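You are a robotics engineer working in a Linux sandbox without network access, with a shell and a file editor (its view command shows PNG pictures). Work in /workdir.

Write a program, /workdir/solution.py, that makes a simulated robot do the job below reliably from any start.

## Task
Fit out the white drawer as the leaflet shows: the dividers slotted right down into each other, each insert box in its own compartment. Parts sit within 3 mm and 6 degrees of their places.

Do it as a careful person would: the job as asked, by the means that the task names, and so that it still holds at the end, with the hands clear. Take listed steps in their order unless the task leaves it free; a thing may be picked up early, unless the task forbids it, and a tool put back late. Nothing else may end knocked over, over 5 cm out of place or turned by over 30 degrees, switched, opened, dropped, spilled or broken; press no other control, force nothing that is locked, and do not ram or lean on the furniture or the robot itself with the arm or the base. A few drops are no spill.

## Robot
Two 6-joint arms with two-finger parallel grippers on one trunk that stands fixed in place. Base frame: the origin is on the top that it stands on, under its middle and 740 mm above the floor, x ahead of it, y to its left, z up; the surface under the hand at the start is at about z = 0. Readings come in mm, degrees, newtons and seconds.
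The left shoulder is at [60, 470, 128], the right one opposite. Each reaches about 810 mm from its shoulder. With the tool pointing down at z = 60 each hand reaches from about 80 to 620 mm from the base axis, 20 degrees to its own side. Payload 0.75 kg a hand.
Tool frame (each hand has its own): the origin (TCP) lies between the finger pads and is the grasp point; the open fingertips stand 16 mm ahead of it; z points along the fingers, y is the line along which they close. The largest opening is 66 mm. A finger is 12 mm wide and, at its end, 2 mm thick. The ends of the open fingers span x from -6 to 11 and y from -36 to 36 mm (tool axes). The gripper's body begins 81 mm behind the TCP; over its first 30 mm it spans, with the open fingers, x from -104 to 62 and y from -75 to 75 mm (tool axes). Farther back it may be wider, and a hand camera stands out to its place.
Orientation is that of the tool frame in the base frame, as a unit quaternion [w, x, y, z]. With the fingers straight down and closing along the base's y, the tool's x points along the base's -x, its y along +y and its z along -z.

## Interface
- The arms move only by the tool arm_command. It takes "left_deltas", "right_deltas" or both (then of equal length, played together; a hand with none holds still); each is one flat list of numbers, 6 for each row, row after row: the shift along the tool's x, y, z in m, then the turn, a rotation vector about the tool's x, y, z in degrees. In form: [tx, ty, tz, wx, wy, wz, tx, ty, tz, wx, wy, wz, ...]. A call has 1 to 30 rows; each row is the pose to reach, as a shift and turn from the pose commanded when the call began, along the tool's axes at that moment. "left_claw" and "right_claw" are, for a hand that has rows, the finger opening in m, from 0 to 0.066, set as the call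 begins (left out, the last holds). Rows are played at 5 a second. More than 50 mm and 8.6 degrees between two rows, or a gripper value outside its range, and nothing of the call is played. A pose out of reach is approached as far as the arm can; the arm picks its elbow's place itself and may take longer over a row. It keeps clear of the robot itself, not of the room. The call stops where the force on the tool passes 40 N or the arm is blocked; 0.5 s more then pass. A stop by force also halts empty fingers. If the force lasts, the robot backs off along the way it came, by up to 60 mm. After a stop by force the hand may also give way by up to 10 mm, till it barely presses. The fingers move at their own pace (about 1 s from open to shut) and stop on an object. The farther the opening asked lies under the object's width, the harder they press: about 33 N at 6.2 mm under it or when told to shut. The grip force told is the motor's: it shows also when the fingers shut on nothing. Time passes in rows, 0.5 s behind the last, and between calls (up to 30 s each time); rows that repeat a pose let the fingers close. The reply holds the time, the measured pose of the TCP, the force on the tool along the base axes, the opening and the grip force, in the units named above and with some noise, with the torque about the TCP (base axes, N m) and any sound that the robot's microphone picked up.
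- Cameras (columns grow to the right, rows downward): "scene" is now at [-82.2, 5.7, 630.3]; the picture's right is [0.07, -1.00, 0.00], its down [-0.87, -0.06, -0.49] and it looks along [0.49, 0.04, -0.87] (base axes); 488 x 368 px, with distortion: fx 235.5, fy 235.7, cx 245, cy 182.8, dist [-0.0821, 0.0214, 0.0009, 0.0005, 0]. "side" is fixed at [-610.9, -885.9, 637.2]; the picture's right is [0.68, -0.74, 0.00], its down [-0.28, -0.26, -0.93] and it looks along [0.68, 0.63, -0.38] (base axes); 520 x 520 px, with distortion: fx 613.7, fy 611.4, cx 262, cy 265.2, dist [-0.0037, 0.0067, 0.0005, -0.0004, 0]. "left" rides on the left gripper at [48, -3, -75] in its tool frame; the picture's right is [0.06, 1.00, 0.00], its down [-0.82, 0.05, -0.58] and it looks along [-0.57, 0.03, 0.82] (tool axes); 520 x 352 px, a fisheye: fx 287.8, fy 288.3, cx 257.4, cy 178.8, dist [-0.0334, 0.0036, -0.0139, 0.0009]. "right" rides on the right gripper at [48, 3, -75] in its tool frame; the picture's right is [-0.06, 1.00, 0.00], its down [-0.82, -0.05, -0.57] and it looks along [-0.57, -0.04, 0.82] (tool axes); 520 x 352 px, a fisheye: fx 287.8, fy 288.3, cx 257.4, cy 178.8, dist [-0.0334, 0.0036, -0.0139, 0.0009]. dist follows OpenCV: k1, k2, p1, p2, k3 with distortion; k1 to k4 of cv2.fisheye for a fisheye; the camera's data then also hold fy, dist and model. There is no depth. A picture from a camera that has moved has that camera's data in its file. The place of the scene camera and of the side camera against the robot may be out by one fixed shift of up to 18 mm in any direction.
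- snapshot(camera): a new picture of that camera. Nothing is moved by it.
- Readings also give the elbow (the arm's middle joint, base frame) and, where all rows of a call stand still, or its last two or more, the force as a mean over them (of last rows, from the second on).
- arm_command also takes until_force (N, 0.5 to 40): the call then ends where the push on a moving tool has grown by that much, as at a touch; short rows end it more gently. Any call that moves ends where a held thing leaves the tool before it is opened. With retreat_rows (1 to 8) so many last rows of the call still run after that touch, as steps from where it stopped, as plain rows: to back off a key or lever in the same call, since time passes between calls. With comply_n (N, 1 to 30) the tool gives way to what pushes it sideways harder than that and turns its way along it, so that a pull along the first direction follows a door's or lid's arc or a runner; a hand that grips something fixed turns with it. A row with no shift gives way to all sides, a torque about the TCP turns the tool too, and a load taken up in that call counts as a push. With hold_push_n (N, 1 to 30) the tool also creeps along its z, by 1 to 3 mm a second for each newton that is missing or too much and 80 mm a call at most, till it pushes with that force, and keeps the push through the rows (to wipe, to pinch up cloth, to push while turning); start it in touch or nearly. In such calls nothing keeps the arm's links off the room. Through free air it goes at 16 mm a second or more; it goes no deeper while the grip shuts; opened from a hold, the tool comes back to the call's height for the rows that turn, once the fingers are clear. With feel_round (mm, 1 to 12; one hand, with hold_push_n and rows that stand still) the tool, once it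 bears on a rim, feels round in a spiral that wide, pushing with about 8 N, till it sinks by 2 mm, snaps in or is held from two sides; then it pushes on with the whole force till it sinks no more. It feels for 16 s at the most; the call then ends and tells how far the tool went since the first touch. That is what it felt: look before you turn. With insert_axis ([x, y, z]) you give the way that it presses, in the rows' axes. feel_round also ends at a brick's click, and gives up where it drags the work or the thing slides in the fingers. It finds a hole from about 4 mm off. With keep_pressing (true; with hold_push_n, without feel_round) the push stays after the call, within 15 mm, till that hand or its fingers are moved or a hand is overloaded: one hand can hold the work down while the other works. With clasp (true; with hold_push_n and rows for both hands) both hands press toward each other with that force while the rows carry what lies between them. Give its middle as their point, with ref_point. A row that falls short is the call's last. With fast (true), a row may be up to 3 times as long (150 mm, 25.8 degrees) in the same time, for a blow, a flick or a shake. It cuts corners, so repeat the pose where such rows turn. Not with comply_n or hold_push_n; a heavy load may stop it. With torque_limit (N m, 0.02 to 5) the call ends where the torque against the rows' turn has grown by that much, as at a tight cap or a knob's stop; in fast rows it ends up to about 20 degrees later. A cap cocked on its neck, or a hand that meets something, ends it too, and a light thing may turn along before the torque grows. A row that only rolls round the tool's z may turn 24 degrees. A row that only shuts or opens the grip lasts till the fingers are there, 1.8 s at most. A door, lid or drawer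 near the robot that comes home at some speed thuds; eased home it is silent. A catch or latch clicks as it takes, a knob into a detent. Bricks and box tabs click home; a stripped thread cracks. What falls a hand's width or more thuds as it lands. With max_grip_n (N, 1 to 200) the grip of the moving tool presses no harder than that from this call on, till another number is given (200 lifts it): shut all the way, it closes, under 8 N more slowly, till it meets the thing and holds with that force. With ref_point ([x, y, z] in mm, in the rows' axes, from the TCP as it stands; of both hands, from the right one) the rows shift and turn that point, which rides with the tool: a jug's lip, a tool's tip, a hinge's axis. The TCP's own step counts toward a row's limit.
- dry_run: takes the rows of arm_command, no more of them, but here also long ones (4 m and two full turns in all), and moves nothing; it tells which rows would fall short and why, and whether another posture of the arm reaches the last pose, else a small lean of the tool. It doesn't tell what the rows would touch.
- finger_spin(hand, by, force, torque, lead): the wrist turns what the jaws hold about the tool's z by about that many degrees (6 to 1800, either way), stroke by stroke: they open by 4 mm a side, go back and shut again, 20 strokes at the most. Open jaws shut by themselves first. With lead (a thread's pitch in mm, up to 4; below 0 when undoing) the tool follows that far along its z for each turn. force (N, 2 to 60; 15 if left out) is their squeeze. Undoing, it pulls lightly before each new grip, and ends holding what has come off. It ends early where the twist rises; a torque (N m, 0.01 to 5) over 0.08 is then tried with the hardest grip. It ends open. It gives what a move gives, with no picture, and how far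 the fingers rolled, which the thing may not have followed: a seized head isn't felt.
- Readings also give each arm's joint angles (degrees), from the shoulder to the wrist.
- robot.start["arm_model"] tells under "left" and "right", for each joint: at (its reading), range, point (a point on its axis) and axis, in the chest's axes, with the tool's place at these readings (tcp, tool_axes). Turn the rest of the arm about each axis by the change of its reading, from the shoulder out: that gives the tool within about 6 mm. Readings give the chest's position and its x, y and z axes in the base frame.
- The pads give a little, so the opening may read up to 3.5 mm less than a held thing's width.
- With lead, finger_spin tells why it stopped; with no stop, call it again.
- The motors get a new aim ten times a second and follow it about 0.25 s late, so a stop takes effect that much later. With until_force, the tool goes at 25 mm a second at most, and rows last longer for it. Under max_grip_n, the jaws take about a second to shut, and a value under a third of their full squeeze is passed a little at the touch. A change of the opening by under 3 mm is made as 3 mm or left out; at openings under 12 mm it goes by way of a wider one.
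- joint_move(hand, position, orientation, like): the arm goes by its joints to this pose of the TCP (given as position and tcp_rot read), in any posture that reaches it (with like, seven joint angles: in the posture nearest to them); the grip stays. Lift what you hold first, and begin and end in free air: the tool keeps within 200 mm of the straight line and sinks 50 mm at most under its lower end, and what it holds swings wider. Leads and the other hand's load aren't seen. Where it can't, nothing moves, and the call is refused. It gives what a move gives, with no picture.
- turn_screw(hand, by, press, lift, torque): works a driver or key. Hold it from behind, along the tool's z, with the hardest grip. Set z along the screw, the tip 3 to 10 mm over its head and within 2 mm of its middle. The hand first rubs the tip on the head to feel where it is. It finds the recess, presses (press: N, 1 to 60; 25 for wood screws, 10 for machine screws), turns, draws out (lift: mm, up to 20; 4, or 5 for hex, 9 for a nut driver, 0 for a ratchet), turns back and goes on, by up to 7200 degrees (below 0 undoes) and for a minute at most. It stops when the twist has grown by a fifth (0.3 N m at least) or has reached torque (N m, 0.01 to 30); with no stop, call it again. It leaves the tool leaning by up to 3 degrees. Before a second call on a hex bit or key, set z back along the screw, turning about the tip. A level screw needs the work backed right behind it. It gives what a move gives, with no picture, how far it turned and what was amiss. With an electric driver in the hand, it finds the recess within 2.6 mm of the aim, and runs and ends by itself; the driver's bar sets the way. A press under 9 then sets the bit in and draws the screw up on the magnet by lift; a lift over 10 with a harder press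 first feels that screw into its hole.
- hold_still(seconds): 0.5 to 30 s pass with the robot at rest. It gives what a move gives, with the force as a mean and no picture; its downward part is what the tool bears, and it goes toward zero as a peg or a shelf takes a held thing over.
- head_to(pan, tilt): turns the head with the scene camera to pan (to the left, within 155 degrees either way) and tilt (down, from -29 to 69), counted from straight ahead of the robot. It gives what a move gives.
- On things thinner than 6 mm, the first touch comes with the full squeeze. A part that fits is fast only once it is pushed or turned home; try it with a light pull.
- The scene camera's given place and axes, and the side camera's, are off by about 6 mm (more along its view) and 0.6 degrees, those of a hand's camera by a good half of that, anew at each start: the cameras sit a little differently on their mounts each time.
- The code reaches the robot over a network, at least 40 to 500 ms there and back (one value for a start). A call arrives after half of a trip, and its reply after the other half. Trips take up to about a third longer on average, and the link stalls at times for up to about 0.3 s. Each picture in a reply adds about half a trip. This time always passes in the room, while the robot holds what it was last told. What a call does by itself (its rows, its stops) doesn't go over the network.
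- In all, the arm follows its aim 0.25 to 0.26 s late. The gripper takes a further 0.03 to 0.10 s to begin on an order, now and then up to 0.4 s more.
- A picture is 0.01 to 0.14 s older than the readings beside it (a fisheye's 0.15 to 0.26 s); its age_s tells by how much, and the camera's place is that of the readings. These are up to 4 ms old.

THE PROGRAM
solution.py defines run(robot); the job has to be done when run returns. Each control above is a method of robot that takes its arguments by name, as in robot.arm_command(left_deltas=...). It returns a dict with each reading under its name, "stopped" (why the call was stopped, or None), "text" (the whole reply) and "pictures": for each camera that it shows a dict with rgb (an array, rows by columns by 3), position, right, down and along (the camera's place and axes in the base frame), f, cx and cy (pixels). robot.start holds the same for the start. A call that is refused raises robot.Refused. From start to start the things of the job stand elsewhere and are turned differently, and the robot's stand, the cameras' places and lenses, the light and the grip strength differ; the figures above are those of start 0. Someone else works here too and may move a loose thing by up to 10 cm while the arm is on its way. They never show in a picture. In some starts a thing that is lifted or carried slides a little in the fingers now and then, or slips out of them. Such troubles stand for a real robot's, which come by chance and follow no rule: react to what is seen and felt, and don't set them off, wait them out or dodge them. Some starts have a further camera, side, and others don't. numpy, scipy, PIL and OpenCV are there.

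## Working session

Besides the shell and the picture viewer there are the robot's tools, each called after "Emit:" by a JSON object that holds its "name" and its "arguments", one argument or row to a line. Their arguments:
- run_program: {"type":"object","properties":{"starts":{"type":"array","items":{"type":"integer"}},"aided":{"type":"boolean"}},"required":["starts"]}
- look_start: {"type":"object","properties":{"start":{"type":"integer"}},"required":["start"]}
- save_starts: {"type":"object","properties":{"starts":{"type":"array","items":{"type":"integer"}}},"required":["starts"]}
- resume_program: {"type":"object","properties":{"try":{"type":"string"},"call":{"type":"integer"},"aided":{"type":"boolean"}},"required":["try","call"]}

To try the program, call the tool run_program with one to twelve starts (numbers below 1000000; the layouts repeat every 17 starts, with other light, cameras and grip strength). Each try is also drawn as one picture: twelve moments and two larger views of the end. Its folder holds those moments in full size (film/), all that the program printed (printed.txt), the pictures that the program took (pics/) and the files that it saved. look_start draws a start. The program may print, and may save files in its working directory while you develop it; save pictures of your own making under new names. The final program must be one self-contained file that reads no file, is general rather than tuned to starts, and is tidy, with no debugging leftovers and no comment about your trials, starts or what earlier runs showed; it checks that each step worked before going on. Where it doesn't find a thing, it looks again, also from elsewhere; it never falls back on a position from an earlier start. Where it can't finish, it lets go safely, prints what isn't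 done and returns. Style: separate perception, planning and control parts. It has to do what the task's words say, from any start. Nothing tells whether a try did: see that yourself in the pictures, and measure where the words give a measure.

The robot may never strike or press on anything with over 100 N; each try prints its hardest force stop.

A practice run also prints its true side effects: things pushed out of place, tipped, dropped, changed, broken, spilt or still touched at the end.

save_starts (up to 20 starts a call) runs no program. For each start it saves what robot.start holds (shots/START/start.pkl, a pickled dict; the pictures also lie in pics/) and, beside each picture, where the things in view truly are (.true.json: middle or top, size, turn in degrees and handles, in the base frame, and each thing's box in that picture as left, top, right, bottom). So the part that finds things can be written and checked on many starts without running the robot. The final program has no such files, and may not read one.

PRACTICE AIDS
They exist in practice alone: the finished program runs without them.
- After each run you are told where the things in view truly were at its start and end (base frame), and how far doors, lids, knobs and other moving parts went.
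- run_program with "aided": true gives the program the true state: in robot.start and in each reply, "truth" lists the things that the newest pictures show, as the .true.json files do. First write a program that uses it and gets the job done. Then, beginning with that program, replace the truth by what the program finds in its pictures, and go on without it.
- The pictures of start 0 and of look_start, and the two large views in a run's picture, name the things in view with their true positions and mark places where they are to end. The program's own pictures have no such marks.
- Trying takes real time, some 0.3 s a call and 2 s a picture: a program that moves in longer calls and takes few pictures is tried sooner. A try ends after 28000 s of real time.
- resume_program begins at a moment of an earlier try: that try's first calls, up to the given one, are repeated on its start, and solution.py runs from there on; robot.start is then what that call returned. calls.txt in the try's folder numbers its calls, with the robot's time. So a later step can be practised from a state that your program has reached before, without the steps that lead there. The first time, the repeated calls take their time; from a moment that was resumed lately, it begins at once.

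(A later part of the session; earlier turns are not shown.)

```bash
cd /workdir && cat src/j*.py
```

```text
# ======================================================================
# Control: the robot as a whole
# ======================================================================

class Worker:
    """Both arms and the cameras."""

    SECTORS = [(330, 0), (250, 280), (250, -280), (450, 300), (450, -300)]

    def __init__(self, robot):
        self.robot, self.world = robot, World(robot.start)
        self.arms = {name: Arm(robot, self.world, name) for name in HANDS}

    def other(self, arm):
        return self.arms[HANDS[1 - HANDS.index(arm.name)]]

    def picture(self, camera):
        return Picture(self.robot.snapshot(camera=camera)["pictures"][camera])

    def view(self, camera):
        return self.world.view(camera, self.picture(camera))

    def look(self, cameras, focus):
        world, views = self.world, [self.view(camera) for camera in cameras]
        seen = world.track(views, focus) or "scene" not in cameras and world.track(views + [self.view("scene")], focus)
        if world.realign(views[0], focus):
            raise Trouble(f"the {focus.title} lies otherwise than it seemed")
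        if not seen:
            world.miss(focus)
            raise Trouble(f"the {focus.title} is not seen where it should be")
        return views

    def park(self, arm):
        if np.abs(arm.hand.joints - parking(arm.hand)).max() > 0.15:
            arm.travel(parking(arm.hand))

    def park_both(self):
        for arm in sorted(self.arms.values(), key=lambda arm: route(self.world, arm.hand, parking(arm.hand)) is None):
            self.park(arm)

    def go(self, arm, tools, claw=None):
        """Takes an arm to the first of some tool poses, and the other arm out of the way of them all."""
        postures = [arm.reach(tool) for tool in tools]
        busy = np.vstack([group for joints in postures for group in arm_balls(arm.hand.chain, joints, WIDEST)])
        crowded = distance_between(busy, np.vstack(self.world.balls(self.other(arm).hand))) < 50
        if crowded or route(self.world, arm.hand, postures[0]) is None:
            self.park(self.other(arm))
        arm.travel(postures[0], claw)
        return busy

    def calibrate(self, arm):
        """Finds how a hand's camera sits, from its fingers at several openings and before two backgrounds."""
        def shot(opening):
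            arm.grip(opening)
            return self.picture(arm.name), arm.hand.opening

        shots = [shot(50), shot(12)]
        self.park(arm)
        shots += [shot(28), shot(WIDEST)]
        if not self.world.mount_camera(arm.hand, shots):
            raise Trouble(f"the {arm.name} camera does not show its fingers")

    def look_over(self, place, along=X):
        """The view of a place from the nearer hand's camera, or None; the hand gets its bearings from it."""
        world, arm = self.world, self.arms["left" if place[1] > 0 else "right"]
        self.park(self.other(arm))
        lookout = plan_lookout(world, arm.hand, (*place[:2], 30), along, np.vstack(world.balls(self.other(arm).hand)))
        if lookout is None:
            return None
        arm.travel(lookout, claw=None if world.riders(arm.hand) else WIDEST)
        view = self.view(arm.name)
        landmarks = [thing for thing in world.things if thing.parent is None]
        landmarks.sort(key=lambda thing: np.linalg.norm(thing.middle[:2] - place[:2]) + 150 * (thing.kind in PARTS))
        any(world.track([view], landmark) for landmark in landmarks[:3])
        return view

    def close_views(self, places):
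        """Views of the given places, each from two sides, and then of the whole table."""
        likely = itertools.product(filter(in_reach, places), (X, Y))
        for place, along in [*likely, *itertools.product(self.SECTORS, [X])]:
            view = self.look_over(place, along)
            if view:
                yield view

    def inspect(self, views):
        gone = self.world.inspect(views)
        if gone:
            raise Trouble(f"the {gone[0].title} is not seen where it should be")

    def inspect_drawer(self):
        """Looks into the drawer with each hand."""
        for side in (-1, 1):
            view = self.look_over((self.world.drawer.middle[0], side * 120))
            if view:
                self.inspect([view])

    def seek(self, thing, overview):
        """Looks for a thing from close by. One that can't have fallen counts as unmoved unless it is seen elsewhere."""
        world, is_part = self.world, thing.kind in PARTS
        places = ([world.guess(overview, thing)] if is_part else []) + [thing.middle] * (thing in world.met)
        found = any(world.search([view, overview], thing, fallen=is_part) for view in self.close_views(places))
        if not found and not is_part and thing in world.met:
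            world.admit(thing)

    def survey(self):
        """Finds all things and the plan: in the overview where it can, else from close by."""
        world = self.world
        self.park_both()
        overview = self.view("scene")
        world.take_stock(overview)
        for thing in world.wanted():
            if thing.kind not in PARTS or thing not in world.met:
                world.search([overview], thing)
        for thing in world.wanted():
            self.seek(thing, overview)
        if world.leaflet in world.things and not world.read_leaflet(overview):
            any(map(world.read_leaflet, self.close_views([apply(world.leaflet.world, PLAN_CENTRE - 60 * Y)])))
        if world.drawer in world.missing or world.plan is None:
            raise Trouble("the drawer or the leaflet's plan is not found")

    def recover(self):
        """After a trouble: finds out what the hands still hold, and draws them out of tight places."""
        world = self.world
        for arm in sorted(self.arms.values(), key=lambda arm: len(world.riders(arm.hand))):
            hand = arm.hand
            world.belief.loosen(hand, world.JOINT_DRIFT)
            for part in world.riders(hand):
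                if not Handling(self, hand, part, inverse(part.local)).pinch():
                    world.lose(part)
            if not world.riders(hand):
                arm.let_go(LET_GO_ROOM)
            for _ in range(3):
                if clearance(world, hand, hand.joints) < 20:
                    arm.glide((above if world.riders(hand) else backed)(hand.world, 30), pace=7, free=False)

    def put_down(self, seats=()):
        """Sets whatever the hands hold down on the table, handy for the given seats."""
        for hand in self.world.hands.values():
            for part in self.world.riders(hand):
                Handling(self, hand, part, inverse(part.local)).put_down(seats)


# ======================================================================
# Control: handling and fitting one part
# ======================================================================

class Handling:
    """One hand with one part."""

    def __init__(self, worker, hand, part, grip):
        self.worker, self.world, self.arm = worker, worker.world, worker.arms[hand.name]
        self.hand, self.part, self.grip = hand, part, grip
        self.eyes = [hand.name]

    def watch(self, touched=False):
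        """Sees how the part lies in the fingers."""
        self.world.shake(self.part, *((0.5, 3.0) if touched else (0.2, 0.4)))
        if touched:
            self.world.shake(self.world.drawer, 0.7, 0.3)
            self.world.belief.loosen(self.hand, self.world.JOINT_DRIFT * 0.3)
        self.worker.look(self.eyes, self.part)
        note('  at' if hasattr(self, 'seat') else '  held', *([np.array(self.heights()), offset(pose(), self.spot) * _D6] if hasattr(self, 'seat') else []), 'F', self.hand.force, 'grip', offset(self.grip @ FINGERTIPS, inverse(self.part.local) @ FINGERTIPS) * _D6)

    def pinch(self):
        """Shuts the fingers and tells whether the part is between them."""
        self.arm.grip(0, max_grip_n=BOX_SQUEEZE if self.part.kind in BOXES else 200)
        note('  width', self.hand.opening)
        return abs(self.hand.opening + 1.5 - thickness(self.part, self.grip)) < 3

    def grasp(self):
        """Guides the open fingers round the part and shuts them on it."""
        hand, part, grip = self.hand, self.part, self.grip
        self.world.failed_grips.append(part.world @ grip)        # until it has worked
        for away in (34, 0):
            for _ in range(3):
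                self.arm.glide(backed(part.world @ grip, away), pace=5 + away / 5, free=away > 0 or not part.fallen)
                self.worker.look(self.eyes, part)
                miss = offset(backed(part.world @ grip, away) @ FINGERTIPS, hand.world @ FINGERTIPS)
                note('  approach', away, miss * _D6)
                if np.all(np.abs(miss) < spread(np.add((2.5, 1.3, 2), away / 15), 2)):
                    break
        if not self.pinch():
            raise Trouble(f"the fingers missed the {part.title}")
        self.world.failed_grips.pop()
        part.attach(hand)
        tips = grip @ FINGERTIPS
        tips = nudge(tips, offset(tips, inverse(part.local) @ FINGERTIPS) * IN_GRIP)
        part.local = FINGERTIPS @ inverse(tips)
        self.world.belief.reset(part, spread((1, 0.3, 1), (1.5, 2, 0.5)), tips)

    def take(self):
        """Takes the part from where it stands, or from the other hand, into free air."""
        arm, hand, part, grip, source = self.arm, self.hand, self.part, self.grip, self.part.parent
        if source is hand:
            return self.watch()
        opening, tools = opening_for(part, grip, TAKE_ROOM), [backed(part.world @ grip, away) for away in (85, 0)]
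        if isinstance(source, Hand):
            arm.travel(arm.reach(tools[0]), opening)
        else:
            self.worker.go(arm, tools, opening)
        self.worker.look(self.eyes, part)
        self.grasp()
        if isinstance(source, Hand):
            giver = self.worker.other(arm)
            giver.let_go(TAKE_ROOM)
            giver.glide(backed(source.world, 80), pace=8, free=False)
        else:
            arm.glide(above(hand.world, 30), pace=6, free=False)
            arm.glide(above(hand.world, 65))
        return self.watch()

    def withdraw(self):
        self.arm.glide(backed(self.hand.world, 35), pace=7, free=False)
        self.arm.glide(backed(self.hand.world, 40))

    def put_down(self, seats):
        tool = plan_rest(self.world, self.hand, self.part, seats)
        note('=== REST', self.part.kind, self.hand.name)
        if tool is None:
            raise Trouble(f"there is no room to put the {self.part.title} down")
        self.worker.go(self.arm, [above(tool, 90), tool])
        self.arm.glide(tool, pace=6, free=False)
        self.arm.let_go(WIDEST)
        self.world.lose(self.part)
        self.withdraw()


class Fitting(Handling):
    """Brings one part to its seat in the drawer."""

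    def __init__(self, worker, hand, part, grip, seat):
        super().__init__(worker, hand, part, grip)
        self.seat = seat

    def run(self):
        note('=== FIT', self.part.kind, self.hand.name, 'grip', (self.grip @ FINGERTIPS)[:3, 3], 180 - tilt_of(self.grip), 'seat', self.seat[:2, 3], yaw_of(self.seat))
        self.take()
        self.bring()
        for _ in range(4):
            self.enter()
            if self.sink():
                return self.release()
            self.move(above(pose(), 62), pace=6)
            self.watch(touched=True)
        raise Trouble(f"the {self.part.title} does not go in")

    def tool(self, spot):
        """The tool pose that puts the held part at a spot, which is given from its seat."""
        return self.world.drawer.world @ self.seat @ spot @ inverse(self.part.local)

    @property
    def spot(self):
        return inverse(self.world.drawer.world @ self.seat) @ self.part.world

    def heights(self):
        """The lowest and the highest corner of the part's foot over its seat."""
        corners = self.part.shape.corners
        z = apply(self.spot, corners[corners[:, 2] == 0])[:, 2]
        return z.min(), z.max()

    def move(self, spot, pace):
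        self.arm.glide(self.tool(spot), pace, free=False)

    def bring(self):
        """Holds the part over its seat, with the other hand's camera looking on."""
        helper, drawer = self.worker.other(self.arm), self.world.drawer
        tools = [self.tool(spot) for spot in (above(pose(), 80), *self.entry()[::4], pose())]
        busy = self.worker.go(self.arm, tools + [backed(tools[-1], 80)])
        self.watch()
        self.worker.look(self.eyes, drawer)
        mouth = apply(drawer.world @ self.seat, 50 * Z)
        lookout = plan_lookout(self.world, helper.hand, mouth, drawer.world[:3, 0], busy)
        note('  lookout', lookout)
        if lookout is not None:
            helper.travel(lookout, claw=WIDEST)
            self.worker.look([helper.name], drawer)
        self.eyes = [self.hand.name, "scene" if lookout is None else helper.name]
        self.watch(touched=True)
        self.part.fallen = False

    def line_up(self, spot, leeway):
        def miss():
            return np.linalg.norm(offset(spot, self.spot) / leeway)

        for patience in (1.6, 1.9, 2.2):
            for _ in range(3):
                if np.any(np.greater(gap(spot, self.spot), (4, 2))):
                    self.arm.glide(self.tool(spot), pace=5)
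                else:
                    self.arm.inch(self.part.world, self.tool(spot) @ self.part.local, leeway)
                note('   inch', offset(spot, self.spot) * _D6, miss())
                if miss() < 1.3:
                    break
            self.watch()
            if miss() < patience:
                break
        note('  lined up', offset(spot, self.spot) * _D6, miss())

    def enter(self):
        first, *rest = self.entry()
        self.line_up(first, self.leeway())
        self.arm.trace([self.tool(spot) for spot in rest], free=False)
        self.watch(touched=True)

    def release(self):
        """Lets go, draws back and sees where the part has come to rest."""
        part = self.part
        self.arm.let_go(LET_GO_ROOM)
        part.attach(self.world.drawer)
        part.local = self.seat @ on_table(*np.clip([*self.spot[:2, 3], yaw_of(self.spot)], -0.5, 0.5))
        self.world.belief.reset(part, spread(0.7, 0.7))
        self.withdraw()
        self.worker.inspect(self.worker.look(self.eyes, part))
        note('  RELEASED', np.array(self.heights()), offset(pose(), self.spot) * _D6)


class BoxFitting(Fitting):
    def entry(self):
        return [above(pose(), height) for height in np.linspace(60, 40, 7)]

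    def leeway(self):
        return spread((1.1, 1.1, 3), (2, 2, 1.5))

    def sink(self):
        for _ in range(6):
            before, lowest = self.heights()[1], finger_lift(self.world, self.tool(pose()))
            self.move(above(pose(), before - 6 if before > 43 else max(before - 22, lowest)), pace=4)
            self.watch(touched=True)
            if not lowest + 3 < self.heights()[1] < before - 1:
                break
        if self.heights()[1] > lowest + 8:
            return False
        self.centre(lowest)
        return True

    def centre(self, height):
        middle = pose(Z * BOX_HEIGHT / 2)
        for _ in range(3):
            if off_centre(self.world, self.part, self.seat) > 1.1:
                goal = self.tool(above(pose(), height)) @ self.part.local
                self.arm.inch(self.part.world @ middle, goal @ middle, spread((0.7, 0.7, 1.5), 2), free=False)
                self.watch()

    def release(self):
        """A box that lands well off the middle of its compartment is taken by the rim and set down again."""
        super().release()
        for _ in range(3):
            if off_centre(self.world, self.part, self.seat) > TOLERANCE - 1:
                self.grip = above(self.grip, finger_lift(self.world, self.part.world @ self.grip))
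                note('! adjust', off_centre(self.world, self.part, self.seat), (self.grip @ FINGERTIPS)[2, 3])
                self.arm.grip(WIDEST)
                self.grasp()
                self.move(above(pose(), 3), pace=3)
                self.watch(touched=True)
                self.centre(3)
                super().release()


class DividerFitting(Fitting):
    def entry(self):
        """Leaning, the board sets its low edge on the slots' rims, slides till that catches, and stands up.

        Each key gives that edge's x, y and z, the lean, and the rows it takes to get there.
        """
        side = np.sign(apply(inverse(self.world.drawer.world @ self.seat), self.hand.chain.shoulder)[1])
        if self.part.kind == "long":
            keys = [(0, 0, 56, 12, 0), (0, 0, 45, 12, 6), (0, 5, 43, 12, 6), (0, 3.5, 40, 0, 8)]
        else:
            keys = [(-2, 0, 58, 12, 0), (-2, 0, 48, 12, 5), (1.5, 0, 46, 12, 4), (0, 0, 41, 12, 4), (0, 5.5, 39, 12, 6),
                    (0, 3.5, 37, 0, 8)]
        front = -np.sign(self.seat[1, 0])
        path = [keys[0]] + [key for a, b in zip(keys, keys[1:]) for key in np.linspace(a, b, b[-1] + 1)[1:]]
        return [pose((front * x, side * y, z)) @ turn(X, -side * lean) @ pose(-side * Y * BOARD / 2)
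                for x, y, z, lean, _ in path]

    def leeway(self):
        return spread((0.7, 0.9, 2), (2, 1.2, 0.3 if self.part.kind == "long" else 0.8))

    def sink(self):
        """Lowers the board past each height at which it may catch: rims, the other boards' edges, the floor."""
        gates = (49, 0) if self.part.kind == "long" else (53, 49, 45, 22.5, 0)
        stalls, lead = 0, np.zeros(2)
        for _ in range(14):
            (low, high), level = self.heights(), self.spot[2, 3]
            if max(level, high - 1) < 1.5 + 0.7 * min(stalls, 2):
                return True
            if stalls > 3 or high > 44 and high - low > 9:
                break
            gate = max(gate for gate in gates if gate < high + 1)
            if stalls:
                lead = np.clip(lead * (stalls > 1) - self.spot[:2, 3], -3.5, 3.5)
                note('  wiggle', stalls)
                self.sway(high + 1.5, level - 5 - stalls / 2, 1.2 + 0.4 * stalls, lead)
            else:
                self.move(above(pose(), max(level - 22, min(gate, level) - 5)), pace=3)
            self.watch(touched=True)
            stalls = stalls + 1 if self.heights()[1] > high - 1.5 or abs(self.heights()[1] - gate) < 1 else 0
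        return False

    def sway(self, top, bottom, size, lead):
        """Goes down from side to side. The soft arm strays as it presses, so it is led the other way."""
        spots = []
        for t in np.linspace(0, 1, 27)[1:]:
            x, y, yaw = size * np.sin(np.pi * t * np.array([6, 8, 3])) * (1, 0.8, 0.3) + np.append(lead * t, 0)
            spots.append(on_table(x, y, yaw, top + (bottom - top) * t))
        self.arm.trace([self.tool(spot) for spot in spots], free=False)


# ======================================================================
# The job
# ======================================================================

def fit_next(worker, kind, parts, seats):
    """Fits one of the parts of a step; one that is in a hand, or in the way, goes first."""
    world = worker.world
    held = [part for part in world.things if part not in world.standing()]
    if not set(held) <= set(parts):
        worker.put_down()
        raise Trouble("an earlier step has come undone")
    if len(parts) < len(seats):
        raise Trouble(f"a {title_of(kind)} is not found")
    parts = held or [part for part in parts if obstructs(world, part)] or parts
    transfer = plan_transfer(world, parts, seats)
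    if transfer is None:
        handover = plan_handover(world, parts, seats)
        if handover is None:
            for _, hand, grip in holds(world, parts[0], ROLLS)[:1]:
                Handling(worker, hand, parts[0], grip).take()
            worker.put_down(seats)
            world.miss(parts[0])
            raise Trouble(f"a {title_of(kind)} could not be fitted from where it lay")
        (giver, hold, meeting), transfer = handover
        note('=== HANDOVER', kind, giver.name, (hold @ FINGERTIPS)[:3, 3], hold[:3, 2])
        giving = Handling(worker, giver, transfer[1], hold)
        giving.take()
        worker.go(giving.arm, [meeting @ inverse(giving.part.local)])
        giving.watch()
    (BoxFitting if kind in BOXES else DividerFitting)(worker, *transfer).run()


def work(worker):
    """Goes through the leaflet's steps, from wherever the job stands."""
    world = worker.world
    for arm in worker.arms.values():
        if arm.name not in world.cameras:
            worker.calibrate(arm)
    worker.survey()
    worker.inspect_drawer()
    for _ in range(len(world.of_kind(*PARTS)) + 2):
        if work_left(world):
            fit_next(worker, *work_left(world)[0])
    worker.inspect_drawer()
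    worker.survey()
    if work_left(world):
        raise Trouble("not every part sits right down")


def attempt(*steps):
    """Runs steps in turn and tells whether they all worked."""
    try:
        for step in steps:
            step()
    except (Trouble, np.linalg.LinAlgError) as trouble:
        note('TROUBLE', trouble)
        print("Trouble:", trouble)
        return False
    return True


def run(robot):
    worker = Worker(robot)
    world = worker.world
    if attempt(lambda: work(worker)) or any(attempt(worker.recover, lambda: work(worker)) for _ in range(10)):
        print("The drawer is fitted out.")
        return
    any(attempt(worker.recover, worker.put_down, worker.park_both) for _ in range(3))
    if world.drawer in world.missing or world.plan is None:
        print("Not done: the drawer or the leaflet's plan was not found.")
    else:
        print("Not done:", ", ".join(f"{len(seats)} x {title_of(kind)}" for kind, _, seats in work_left(world)))
```

```bash
cd /workdir && cat src/h*.py src/i*.py
```

```text
# ======================================================================
# Planning: reach, clearance, grips, look-outs and routes
# ======================================================================

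DOWN = turn(Y, 180)                     # the tool, pointing down
ROLLS = (0, 90, 180, 270)               # the ways in which a part may have rolled over
LEAST_BEND = np.radians(20)             # of the elbow
TOLERANCE = 3.0                         # how far from its place a part may sit
WIDEST, TAKE_ROOM, LET_GO_ROOM = 66.0, 20.0, 12.0       # the fingers' opening, and what they leave round a part
MAST = np.vstack([beads((50, 0, 20), (50, 0, 60), 48, 2), beads((45, 0, 90), (-150, 0, 550), 24, 14)])
OPEN_GRIPPER = np.vstack(gripper_balls(WIDEST) + [beads((0, -42, -10), (0, 42, -10), 18, 5)])
PEDESTAL_RADIUS, PEDESTAL_HEIGHT = 110.0, 92.0


def own_clearance(hand, joints):
    """How far the gripper stays from what the robot keeps free round the arm's pedestal and upper arm."""
    T, (shoulder, _, elbow, _, _, _), _ = hand.chain.frames(joints - hand.error)
    balls = moved_balls(T, OPEN_GRIPPER)
    outside = np.maximum(np.linalg.norm(balls[:, :2] - shoulder[:2], axis=1) - PEDESTAL_RADIUS,
                         balls[:, 2] - PEDESTAL_HEIGHT)
    return min((outside - balls[:, 3]).min(), distance_between(balls, beads(shoulder, elbow, 52, 14)))


def posture(hand, tool, spare=0.0):
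    """Joint angles for a tool pose; None if they leave less than `spare` degrees to a limit, or mm to the arm."""
    chain, joints = hand.chain, hand.chain.solve(tool)
    if joints is None or joints[2] - chain.crook < LEAST_BEND + np.radians(spare):
        return None
    room = (joints - hand.error - chain.limits.T) * [[1], [-1]]
    if room.min() < np.radians(2 + spare) or spare and own_clearance(hand, joints) < spare:
        return None
    return joints


def posture_near(hand, tool):
    """Like posture, but leans the tool as far as it takes to reach the point."""
    outward = unit((tool[:3, 3] - hand.chain.shoulder) * (1, 1, 0))
    for lean in sorted(range(-30, 41, 2), key=abs):
        joints = posture(hand, pose(tool[:3, 3], turn(np.cross(outward, Z), lean)[:3, :3] @ tool[:3, :3]))
        if joints is not None:
            return joints
    return None


def distance_to(things, balls):
    """The least distance from spheres to things and to the table."""
    least = (balls[:, 2] - balls[:, 3]).min()
    for thing in things:
        centres = apply(inverse(thing.world), balls[:, :3])[:, None]
        outside = np.maximum(np.maximum(thing.shape.low - centres, centres - thing.shape.high), 0)
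        least = min(least, (np.sqrt((outside ** 2).sum(-1).min(1)) - balls[:, 3]).min())
    return least


def distance_between(balls, others):
    return (cdist(balls[:, :3], others[:, :3]) - balls[:, 3:] - others[:, 3]).min()


def outline_balls(thing):
    """Points over a part, in its own frame."""
    low, high = thing.shape.extent
    points = list(itertools.product(*[np.linspace(a, b, int((b - a) / 25) + 2) for a, b in zip(low, high)]))
    return np.c_[points, np.zeros(len(points))]


def clearance(world, hand, joints):
    """How far an arm in a posture, with what it holds, stays from everything else."""
    held, T = world.riders(hand), hand.chain.forward(joints)
    other, = [arm for arm in world.hands.values() if arm is not hand]
    balls = np.vstack(arm_balls(hand.chain, joints, hand.opening)
                      + [moved_balls(T @ part.local, outline_balls(part)) for part in held])
    return min(distance_to([thing for thing in world.things if thing not in held], balls),
               distance_between(balls, MAST), own_clearance(hand, joints) + 22,
               distance_between(balls, np.vstack(world.balls(other))) - 15)


def route(world, hand, goal, wanted=30.0):
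    """Postures from where the arm is to the goal, with straight joint moves between them; None if there is no way."""
    start, dice = hand.joints, np.random.default_rng(0)
    ends = [(hand.chain.forward(q)[:3, 3], clearance(world, hand, q)) for q in (start, goal)]

    def free(a, b):
        steps = np.linspace(a, b, int(np.abs((b - a) * (1, 1, 1, 0.6, 0.6, 0.3)).max() / 0.05) + 3)[1:-1]
        for q in dice.permutation(steps):
            point = hand.chain.forward(q)[:3, 3]
            needed = min(wanted, *[room - 4 + 0.15 * np.linalg.norm(point - end) for end, room in ends])
            if clearance(world, hand, q) < needed:
                return False
        return True

    if free(start, goal):
        return [goal]
    for boldness in np.linspace(0.1, 1.0, 150):
        stops = np.linspace(start, goal, 2 + dice.integers(1, 3))[1:-1]
        stops = stops + boldness * dice.normal((0, -0.4, 0, 0, 0, 0), (0.5, 0.4, 0.4, 0, 0.2, 0.6), stops.shape)
        stops = np.clip(stops, *(hand.chain.limits + (0.3, -0.3)).T)
        way = [start, *stops, goal]
        if all(clearance(world, hand, q) > wanted for q in stops) and all(map(free, way, way[1:])):
            return way[1:]
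    return None


def resting(kind, roll):
    """The pose of a part that is rolled about its x axis and rests on the table, with its middle over the origin."""
    rolled = turn(X, roll) @ pose(-SHAPES[kind].extent.mean(0))
    return above(rolled, -apply(rolled, SHAPES[kind].corners)[:, 2].min())


def grips(kind, rolls=(0,)):
    """Tool poses on a part, from above as it stands or lies rolled over, each with what speaks against it."""
    for roll in rolls:
        lies = roll % 180 != 0
        if kind in BOXES:
            spots, leans, height = [0.0], range(-30, 31, 10), BOX - 20 if lies else BOX_HEIGHT - 13
            ways = [twin @ inverse(resting(kind, roll)) @ turn(Z, yaw)
                    for twin in twins(kind, pose()) for yaw in ((90, 270) if lies else [0])]
        else:
            spots = (-81.0, -27.0, 27.0, 81.0) if kind == "long" else (-52.0, 0.0, 52.0)
            leans, height = (range(-20, 21, 10), 0.0) if lies else (range(-40, 41, 5), 23.0)
            if lies:
                spots += tuple(SHAPES[kind].extent[:, 0] + (8, -8))
            ways = [inverse(resting(kind, roll)) @ turn(Z, yaw) for yaw in (0, 180)]
        for way, spot, lean in itertools.product(ways, spots, leans):
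            grip = way @ pose((spot, 0, height)) @ DOWN @ turn(Y, lean) @ inverse(FINGERTIPS)
            yield grip, (spot / 45) ** 2 + spot / 200 + (lean / 15) ** 2 + (roll != 0)


def thickness(part, grip):
    """The part's size between the fingers."""
    return np.ptp(part.shape.extent, axis=0)[np.abs(grip[:3, 1]).argmax()]


def opening_for(part, grip, room):
    return min(thickness(part, grip) + room, WIDEST)


def strain(hand, tool, away, opening, things):
    """What speaks against working at a tool pose and leaving it for the pose `away`; infinite if it can't be done."""
    low, high = posture(hand, tool, 5), posture(hand, away, 5)
    if low is None or high is None:
        return np.inf
    balls = np.vstack(arm_balls(hand.chain, low, opening))
    room = min(distance_to(things, balls), distance_between(balls, MAST))
    stretch = np.degrees(min(low[2], high[2]) - hand.chain.crook)
    return np.inf if room < 1.5 else 3 / room + (25 / stretch) ** 2 + (low[5] / 3) ** 2


def twins(kind, place):
    """The poses in which a part looks the same."""
    return [place @ turn(Z, yaw) for yaw in range(0, 360, 90 if kind in BOXES else 180)]


def easiest_first(options):
    return sorted((option for option in options if option[0] < np.inf), key=lambda option: option[0])


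def finger_lift(world, tool):
    """How far above a pose that holds a box in the drawer the tool has to stay, for the fingers to clear the walls."""
    fingers = np.vstack([finger for room in np.linspace(0, LET_GO_ROOM, 4) for finger in gripper_balls(BOX + room)[:2]])
    walls = world.of_kind("drawer", *DIVIDERS)
    return next((lift for lift in range(30) if distance_to(walls, moved_balls(above(tool, lift), fingers)) > 2.5), 30)


def holds(world, part, rolls=(0,)):
    """(cost, hand, grip) for each way to get hold of a part."""
    if isinstance(part.parent, Hand):
        return [(0.0, part.parent, inverse(part.local))]
    others, options = [thing for thing in world.things if thing is not part], []
    for hand, (grip, cost) in itertools.product(world.hands.values(), grips(part.kind, rolls)):
        if part.kind in BOXES and part.parent is world.drawer:
            lift = finger_lift(world, part.world @ grip)
            grip, cost = above(grip, lift), cost + lift
        tool = backed(part.world @ grip, 5)
        cost += 4 * sum(np.all(np.less(gap(tool, failed), (15, 25))) for failed in world.failed_grips)
        if tool[2, 2] < -0.5:
            cost += strain(hand, tool, above(tool, 20), opening_for(part, grip, TAKE_ROOM), others)
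            options.append((cost, hand, grip))
    return easiest_first(options)


def placings(world, hand, part, grip, seat):
    """(cost, the part's pose in the drawer) for each way to put a held part in a seat."""
    others, options = [thing for thing in world.things if thing is not part], []
    for twin in twins(part.kind, seat):
        lift = max(FRONT_TOP + 2 - (twin @ grip @ FINGERTIPS)[2, 3], 0) if part.kind in BOXES else 0
        tool = above(world.drawer.world @ twin @ grip, lift)
        options.append((strain(hand, tool, above(tool, 60), opening_for(part, grip, LET_GO_ROOM), others), twin))
    return easiest_first(options)


def plan_transfer(world, parts, seats):
    """The easiest (hand, part, grip, seat) of the best way to share the parts out among the seats, or None."""
    best = {}
    for i, part in enumerate(parts):
        for (take, hand, grip), (j, seat) in itertools.product(holds(world, part), enumerate(seats)):
            record = best.get((i, j), [np.inf])[0]
            for put, twin in placings(world, hand, part, grip, seat)[:1] if take < record else ():
                if take + put < record:
                    best[i, j] = take + put, hand, part, grip, twin
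    pairings = [[best[pair] for pair in enumerate(order) if pair in best]
                for order in itertools.permutations(range(max(len(parts), len(seats))))]
    transfers = min(pairings, key=lambda pairing: (-len(pairing), sum(transfer[0] for transfer in pairing)))
    return easiest_first(transfers)[0][1:] if transfers else None


def plan_meeting(world, part, giver, hold, taker, grip):
    """A pose in the air at which two hands can both hold a part, or None."""
    ours = moved_balls(hold, np.vstack(gripper_balls(opening_for(part, hold, TAKE_ROOM))))
    theirs = np.vstack(gripper_balls(opening_for(part, grip, TAKE_ROOM)))
    if min(distance_between(ours, moved_balls(backed(grip, away), theirs)) for away in (0, 30, 60)) < 8:
        return None
    down, across = unit(hold[:3, 2] + grip[:3, 2]), unit(hold[:3, 2] - grip[:3, 2]) * np.sign(taker.chain.shoulder[1])
    level = pose(rotation=np.array([np.cross(down, across), across, -down])) @ pose(-part.shape.extent.mean(0))
    others, options = [thing for thing in world.things if thing is not part], []
    for x, y, yaw in itertools.product((240, 300, 360), (-50, 0, 50), (-30, 0, 30)):
        meeting = on_table(x, y, yaw, 170) @ level
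        tools = [(giver, meeting @ hold), (taker, meeting @ grip)]
        cost = sum(strain(hand, tool, backed(tool, 85), WIDEST, others) for hand, tool in tools)
        if cost < np.inf and distance_to(others, moved_balls(meeting, outline_balls(part))) > 30:
            options.append((cost + abs(yaw) / 100 + abs(y) / 500, meeting))
    return easiest_first(options)[0][1] if options else None


def plan_handover(world, parts, seats):
    """For a part that no hand can fit alone: (giver, hold, meeting) and (taker, part, grip, seat), or None."""
    options = []
    for part, taker in itertools.product(parts, world.hands.values()):
        gives = [option for option in holds(world, part, ROLLS) if option[1] is not taker]
        for (grip, cost), seat in itertools.product(grips(part.kind), seats if gives else ()):
            puts = placings(world, taker, part, grip, seat)[:1]
            for (put, twin), (take, giver, hold) in itertools.product(puts, gives):
                if -0.3 < hold[:3, 2] @ grip[:3, 2] < 0.8:
                    options.append((take + cost + put, part, giver, hold, taker, grip, twin))
    for _, part, giver, hold, taker, grip, twin in easiest_first(options):
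        meeting = plan_meeting(world, part, giver, hold, taker, grip)
        if meeting is not None:
            return (giver, hold, meeting), (taker, part, grip, twin)
    return None


def plan_rest(world, hand, part, seats):
    """A tool pose that sets a held part down on the bare table, best where it can be taken to a seat; or None."""
    grip, others, options = inverse(part.local), [thing for thing in world.things if thing is not part], []
    stance = min((resting(part.kind, roll) @ twin for roll in (0, 90, 180) for twin in twins(part.kind, pose())),
                 key=lambda stance: (stance @ grip)[2, 2])
    for x, y, yaw in itertools.product(range(150, 500, 50), range(-400, 401, 50), range(0, 360, 45)):
        place = on_table(x, y, yaw) @ stance
        tool, outline = above(place @ grip, 8), moved_balls(above(place, 25), outline_balls(part))
        if posture(hand, tool) is not None and distance_to(others, outline) > 24:
            options.append((strain(hand, tool, above(tool, 90), WIDEST, others) + abs(y) / 100, place))
    rests = [Frame(place, kind=part.kind) for _, place in easiest_first(options)[:40]]
    handy = (rest for rest in rests if plan_transfer(world, [rest], seats) or plan_handover(world, [rest], seats))
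    return next((rest.world @ grip for rest in itertools.chain(handy, rests)), None)


def plan_lookout(world, hand, target, along, busy):
    """A posture from which a hand's camera sees a point well, looking a little aslant of the direction `along`.

    The other arm takes up the spheres `busy`.
    """
    mount, options = world.cameras[hand.name].local, []
    for bearing, height, reach in itertools.product(range(0, 360, 15), (30, 42, 54), (220, 260, 300, 360)):
        camera = pose(target) @ turn(Z, bearing) @ turn(X, 90 + height) @ pose(-Z * reach) @ turn(X, -3)
        joints = posture(hand, camera @ inverse(mount), 8)
        if joints is not None and distance_to([world.leaflet], beads(camera[:3, 3], target, 10, 12)[:-2]) > 0:
            aslant = np.degrees(np.arccos(min(abs(unit(camera[:2, 2]) @ along[:2]), 1)))
            options.append((reach + 1.5 * abs(aslant - 28) + abs(height - 42), joints))
    for _, joints in easiest_first(options):
        balls = np.vstack(arm_balls(hand.chain, joints, WIDEST))
        if distance_between(balls, np.vstack([busy, MAST])) > 45 and distance_to(world.standing(), balls) > 35:
            return joints
    return None


def parking(hand):
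    side = np.sign(hand.chain.shoulder[1])
    return hand.chain.solve(on_table(250, side * 400, -side * 20, 260) @ DOWN)


def off_centre(world, part, seat):
    """How far a part's middle lies to the side of a seat's."""
    return np.linalg.norm(apply(inverse(world.drawer.world @ seat), part.middle)[:2])


def sits(world, part, seat):
    """Whether a part is right down in a seat. A divider's slots then leave it less play than the task allows."""
    spot = inverse(world.drawer.world @ seat) @ part.world
    angle = min(gap(twin, spot)[1] for twin in twins(part.kind, pose()))
    in_place = off_centre(world, part, seat) < (TOLERANCE if part.kind in BOXES else 8)
    return not isinstance(part.parent, Hand) and spot[2, 3] < 2.4 and in_place and angle < 5


def obstructs(world, part):
    """Whether a loose part lies in or over the drawer."""
    points = apply(inverse(world.drawer.world) @ part.world, outline_balls(part)[:, :3])
    return (np.abs(points[:, :2]) < (HALF_LENGTH + GROOVE_DEPTH, HALF_WIDTH)).all(1).any()


def work_left(world):
    """(kind, loose parts, empty seats) for each step of the leaflet that is not done yet."""
    steps = []
    for kind in PARTS:
        parts, seats = world.of_kind(kind), world.seats(kind)
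        loose = [part for part in parts if not any(sits(world, part, seat) for seat in seats)]
        empty = [seat for seat in seats if not any(sits(world, part, seat) for part in parts)]
        steps += [(kind, loose, empty)] * bool(empty)
    return steps


# ======================================================================
# Control: moving the arms
# ======================================================================

BOX_SQUEEZE = 16        # N


class Trouble(Exception):
    """A step did not work."""


class Play:
    """Learns how far the motors stay from their aims.

    Its unknowns: how the pose that the robot holds as commanded differs from ours (6), each joint's bias (6) and
    friction (6), and what the arm's weight adds to the shoulder's bias and friction (2).
    """

    JITTER = np.radians([0.11, 0.15, 0.24, 0.15, 0.22, 0.18])

    def __init__(self, hand):
        self.hand = hand
        self.state = np.radians(np.r_[np.zeros(6), 0, 0, 0.1, 0, 0, 0, 0.28, 0.27, 0.37, 0.13, 0.07, 0.27, 1.7, 0.6])
        self.covariance = np.diag(np.radians(np.r_[np.zeros(6), np.full(6, 0.2), np.full(6, 0.05), 0.2, 0.05]) ** 2)
        self.lose_track()

    def lose_track(self):
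        """The commanded pose is no longer known, only that it is near the tool's."""
        self.anchor, self.state[:6] = self.hand.world[:3, 3], 0
        self.covariance[:6] = self.covariance[:, :6] = 0
        self.covariance[:6, :6] = np.diag(spread((3, 3, 7), 0.8) ** 2)

    def _terms(self, joints, directions):
        _, points, axes = self.hand.chain.frames(joints)
        shifted = np.linalg.inv(np.hstack([np.cross(axes, self.anchor - points), axes]).T)
        weight = np.eye(6)[1] * (np.linalg.norm((points[2:4] - points[1])[:, :2], axis=1) @ (0.00083, 0.00129))
        return np.c_[shifted, np.eye(6), -np.diag(directions), weight, -weight * directions]

    def lag(self, joints, directions):
        return self._terms(joints, directions) @ self.state

    def variance(self, joints, directions):
        terms = self._terms(joints, directions)
        return terms @ self.covariance @ terms.T + np.diag(self.JITTER ** 2)

    def drift(self, travel):
        self.covariance[6:12, 6:12] += np.diag((self.JITTER * (0.08 + min(travel, 0.3))) ** 2)

    def learn(self, joints, directions, lag):
        moved = directions != 0
        terms = self._terms(joints, directions)[moved]
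        gain = np.linalg.solve(self.variance(joints, directions)[np.ix_(moved, moved)], terms @ self.covariance).T
        self.state = self.state + gain @ (lag[moved] - terms @ self.state)
        self.covariance = self.covariance - gain @ terms @ self.covariance


class Arm:
    """Drives one arm so that its hand truly gets to the wanted postures."""

    ROWS = 28         # in one call

    def __init__(self, robot, world, name):
        self.robot, self.world, self.name, self.hand = robot, world, name, world.hands[name]
        self.aim, self.play = self.hand.motors, Play(self.hand)

    def send(self, aims, claw=None, **options):
        """Plays one row for each set of joint aims."""
        chain = self.hand.chain
        for first in range(0, len(aims), self.ROWS):
            batch = aims[first:first + self.ROWS]
            rows = np.array([offset(chain.forward(self.aim), chain.forward(aim)) for aim in batch])
            options[self.name + "_deltas"] = np.c_[rows[:, :3] / 1000, np.degrees(rows[:, 3:])].ravel().tolist()
            if claw is not None:
                options[self.name + "_claw"] = claw / 1000
            try:
                reply = self.robot.arm_command(**options)
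            except self.robot.Refused as refusal:
                raise self.halted(f"a move was refused: {refusal}") from refusal
            self.world.read(reply)
            self.aim = batch[-1]
            if reply["stopped"] or "out of reach" in reply["text"]:
                raise self.halted(reply["stopped"] or f"the {self.name} arm fell short")

    def halted(self, reason):
        """Starts afresh from where the arm has stopped, and returns the trouble."""
        self.play.lose_track()
        self.aim = self.hand.motors - self.play.lag(self.hand.motors, np.zeros(6))
        return Trouble(reason)

    def follow(self, postures, free=True, claw=None):
        """Goes through postures, one a row, leading each joint by its lag. In `free` air the lags are learnt."""
        motors = np.vstack([self.hand.motors, np.array(postures) - self.hand.error])
        aims, mark, directions = [], motors[0], np.zeros(6)
        for row in motors[1:]:
            moves = np.abs(row - mark) > np.radians(0.02)
            mark, directions = np.where(moves, row, mark), np.where(moves, np.sign(row - mark), directions)
            aims.append(row - self.play.lag(row, directions))
        self.play.drift(np.linalg.norm(motors[-1] - motors[0]))
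        self.send(aims + aims[-1:] * 2, claw)
        if free:
            self.play.learn(self.hand.motors, directions, self.hand.motors - self.aim)

    def travel(self, goal, claw=None):
        """Goes to a posture on a route clear of everything."""
        stops = route(self.world, self.hand, goal)
        if stops is None:
            raise Trouble(f"the {self.name} arm finds no clear way")
        postures = [self.hand.joints]
        for stop in stops:
            start = postures[-1]
            poses = [self.hand.chain.forward(q) for q in np.linspace(start, stop, 9)]
            rows = int(8 * (np.max(list(map(gap, poses, poses[1:])), 0) / (28, 5.2)).max()) + 3
            postures += [start + (stop - start) * t * t * (3 - 2 * t) for t in np.linspace(0, 1, rows + 1)[1:]]
        self.follow(postures[1:], claw=claw)

    def reach(self, tool):
        joints = posture_near(self.hand, tool)
        if joints is None:
            raise Trouble(f"a place is out of the {self.name} arm's reach")
        return joints

    def trace(self, tools, free=True):
        """Goes through tool poses, one a row."""
        self.follow([self.reach(tool) for tool in tools], free)

    def glide(self, tool, pace=12.0, free=True):
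        """Goes straight to a tool pose, by `pace` mm a row."""
        start = self.hand.world
        rows = int(max(np.divide(gap(start, tool), (pace, pace / 3)))) + 2
        self.trace([nudge(start, offset(start, tool) * t) for t in np.linspace(0, 1, rows + 1)[1:]], free)

    def inch(self, point, goal, leeway, free=True):
        """A small move of a pose that rides on the hand toward a goal, given the leeway along each of its axes.

        Every joint that moves brings its own scatter, so only those are used that gain more than they spoil.
        """
        rider = inverse(self.hand.world) @ point
        J = np.array([offset(point, nudge(self.hand.world, column * 1e-4) @ rider) for column in self.hand.basis().T])
        J, miss = J.T / 1e-4 / leeway[:, None], offset(point, goal) / leeway
        scatter = np.diag(self.play.variance(self.hand.motors, np.zeros(6))) * (J ** 2).sum(0)

        def tried(used):
            step = np.linalg.solve((J * used).T @ (J * used) + np.eye(6) / np.radians(6) ** 2, (J * used).T @ miss)
            return ((miss - J @ step) ** 2).sum() + scatter @ used, step

        _, step = min(map(tried, list(itertools.product((0, 1), repeat=6))[1:]), key=lambda option: option[0])
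        self.follow([self.hand.joints + step * t for t in (0.5, 1.0)], free)

    def grip(self, opening, **options):
        self.send([self.aim] * 5, opening, **options)

    def let_go(self, room):
        """Opens by so much. Hemmed-in fingers would lift what they press on, so they ease off and rise first."""
        before = self.hand.opening
        for _ in range(4):
            self.grip(min(before + room, WIDEST), max_grip_n=200)
            if self.hand.opening > min(before + room, WIDEST) - 2:
                return
            self.grip(max(before - 4, 0), max_grip_n=BOX_SQUEEZE)
            self.glide(above(self.hand.world, 6), pace=3, free=False)
        raise Trouble(f"the {self.name} hand's fingers do not open")
```

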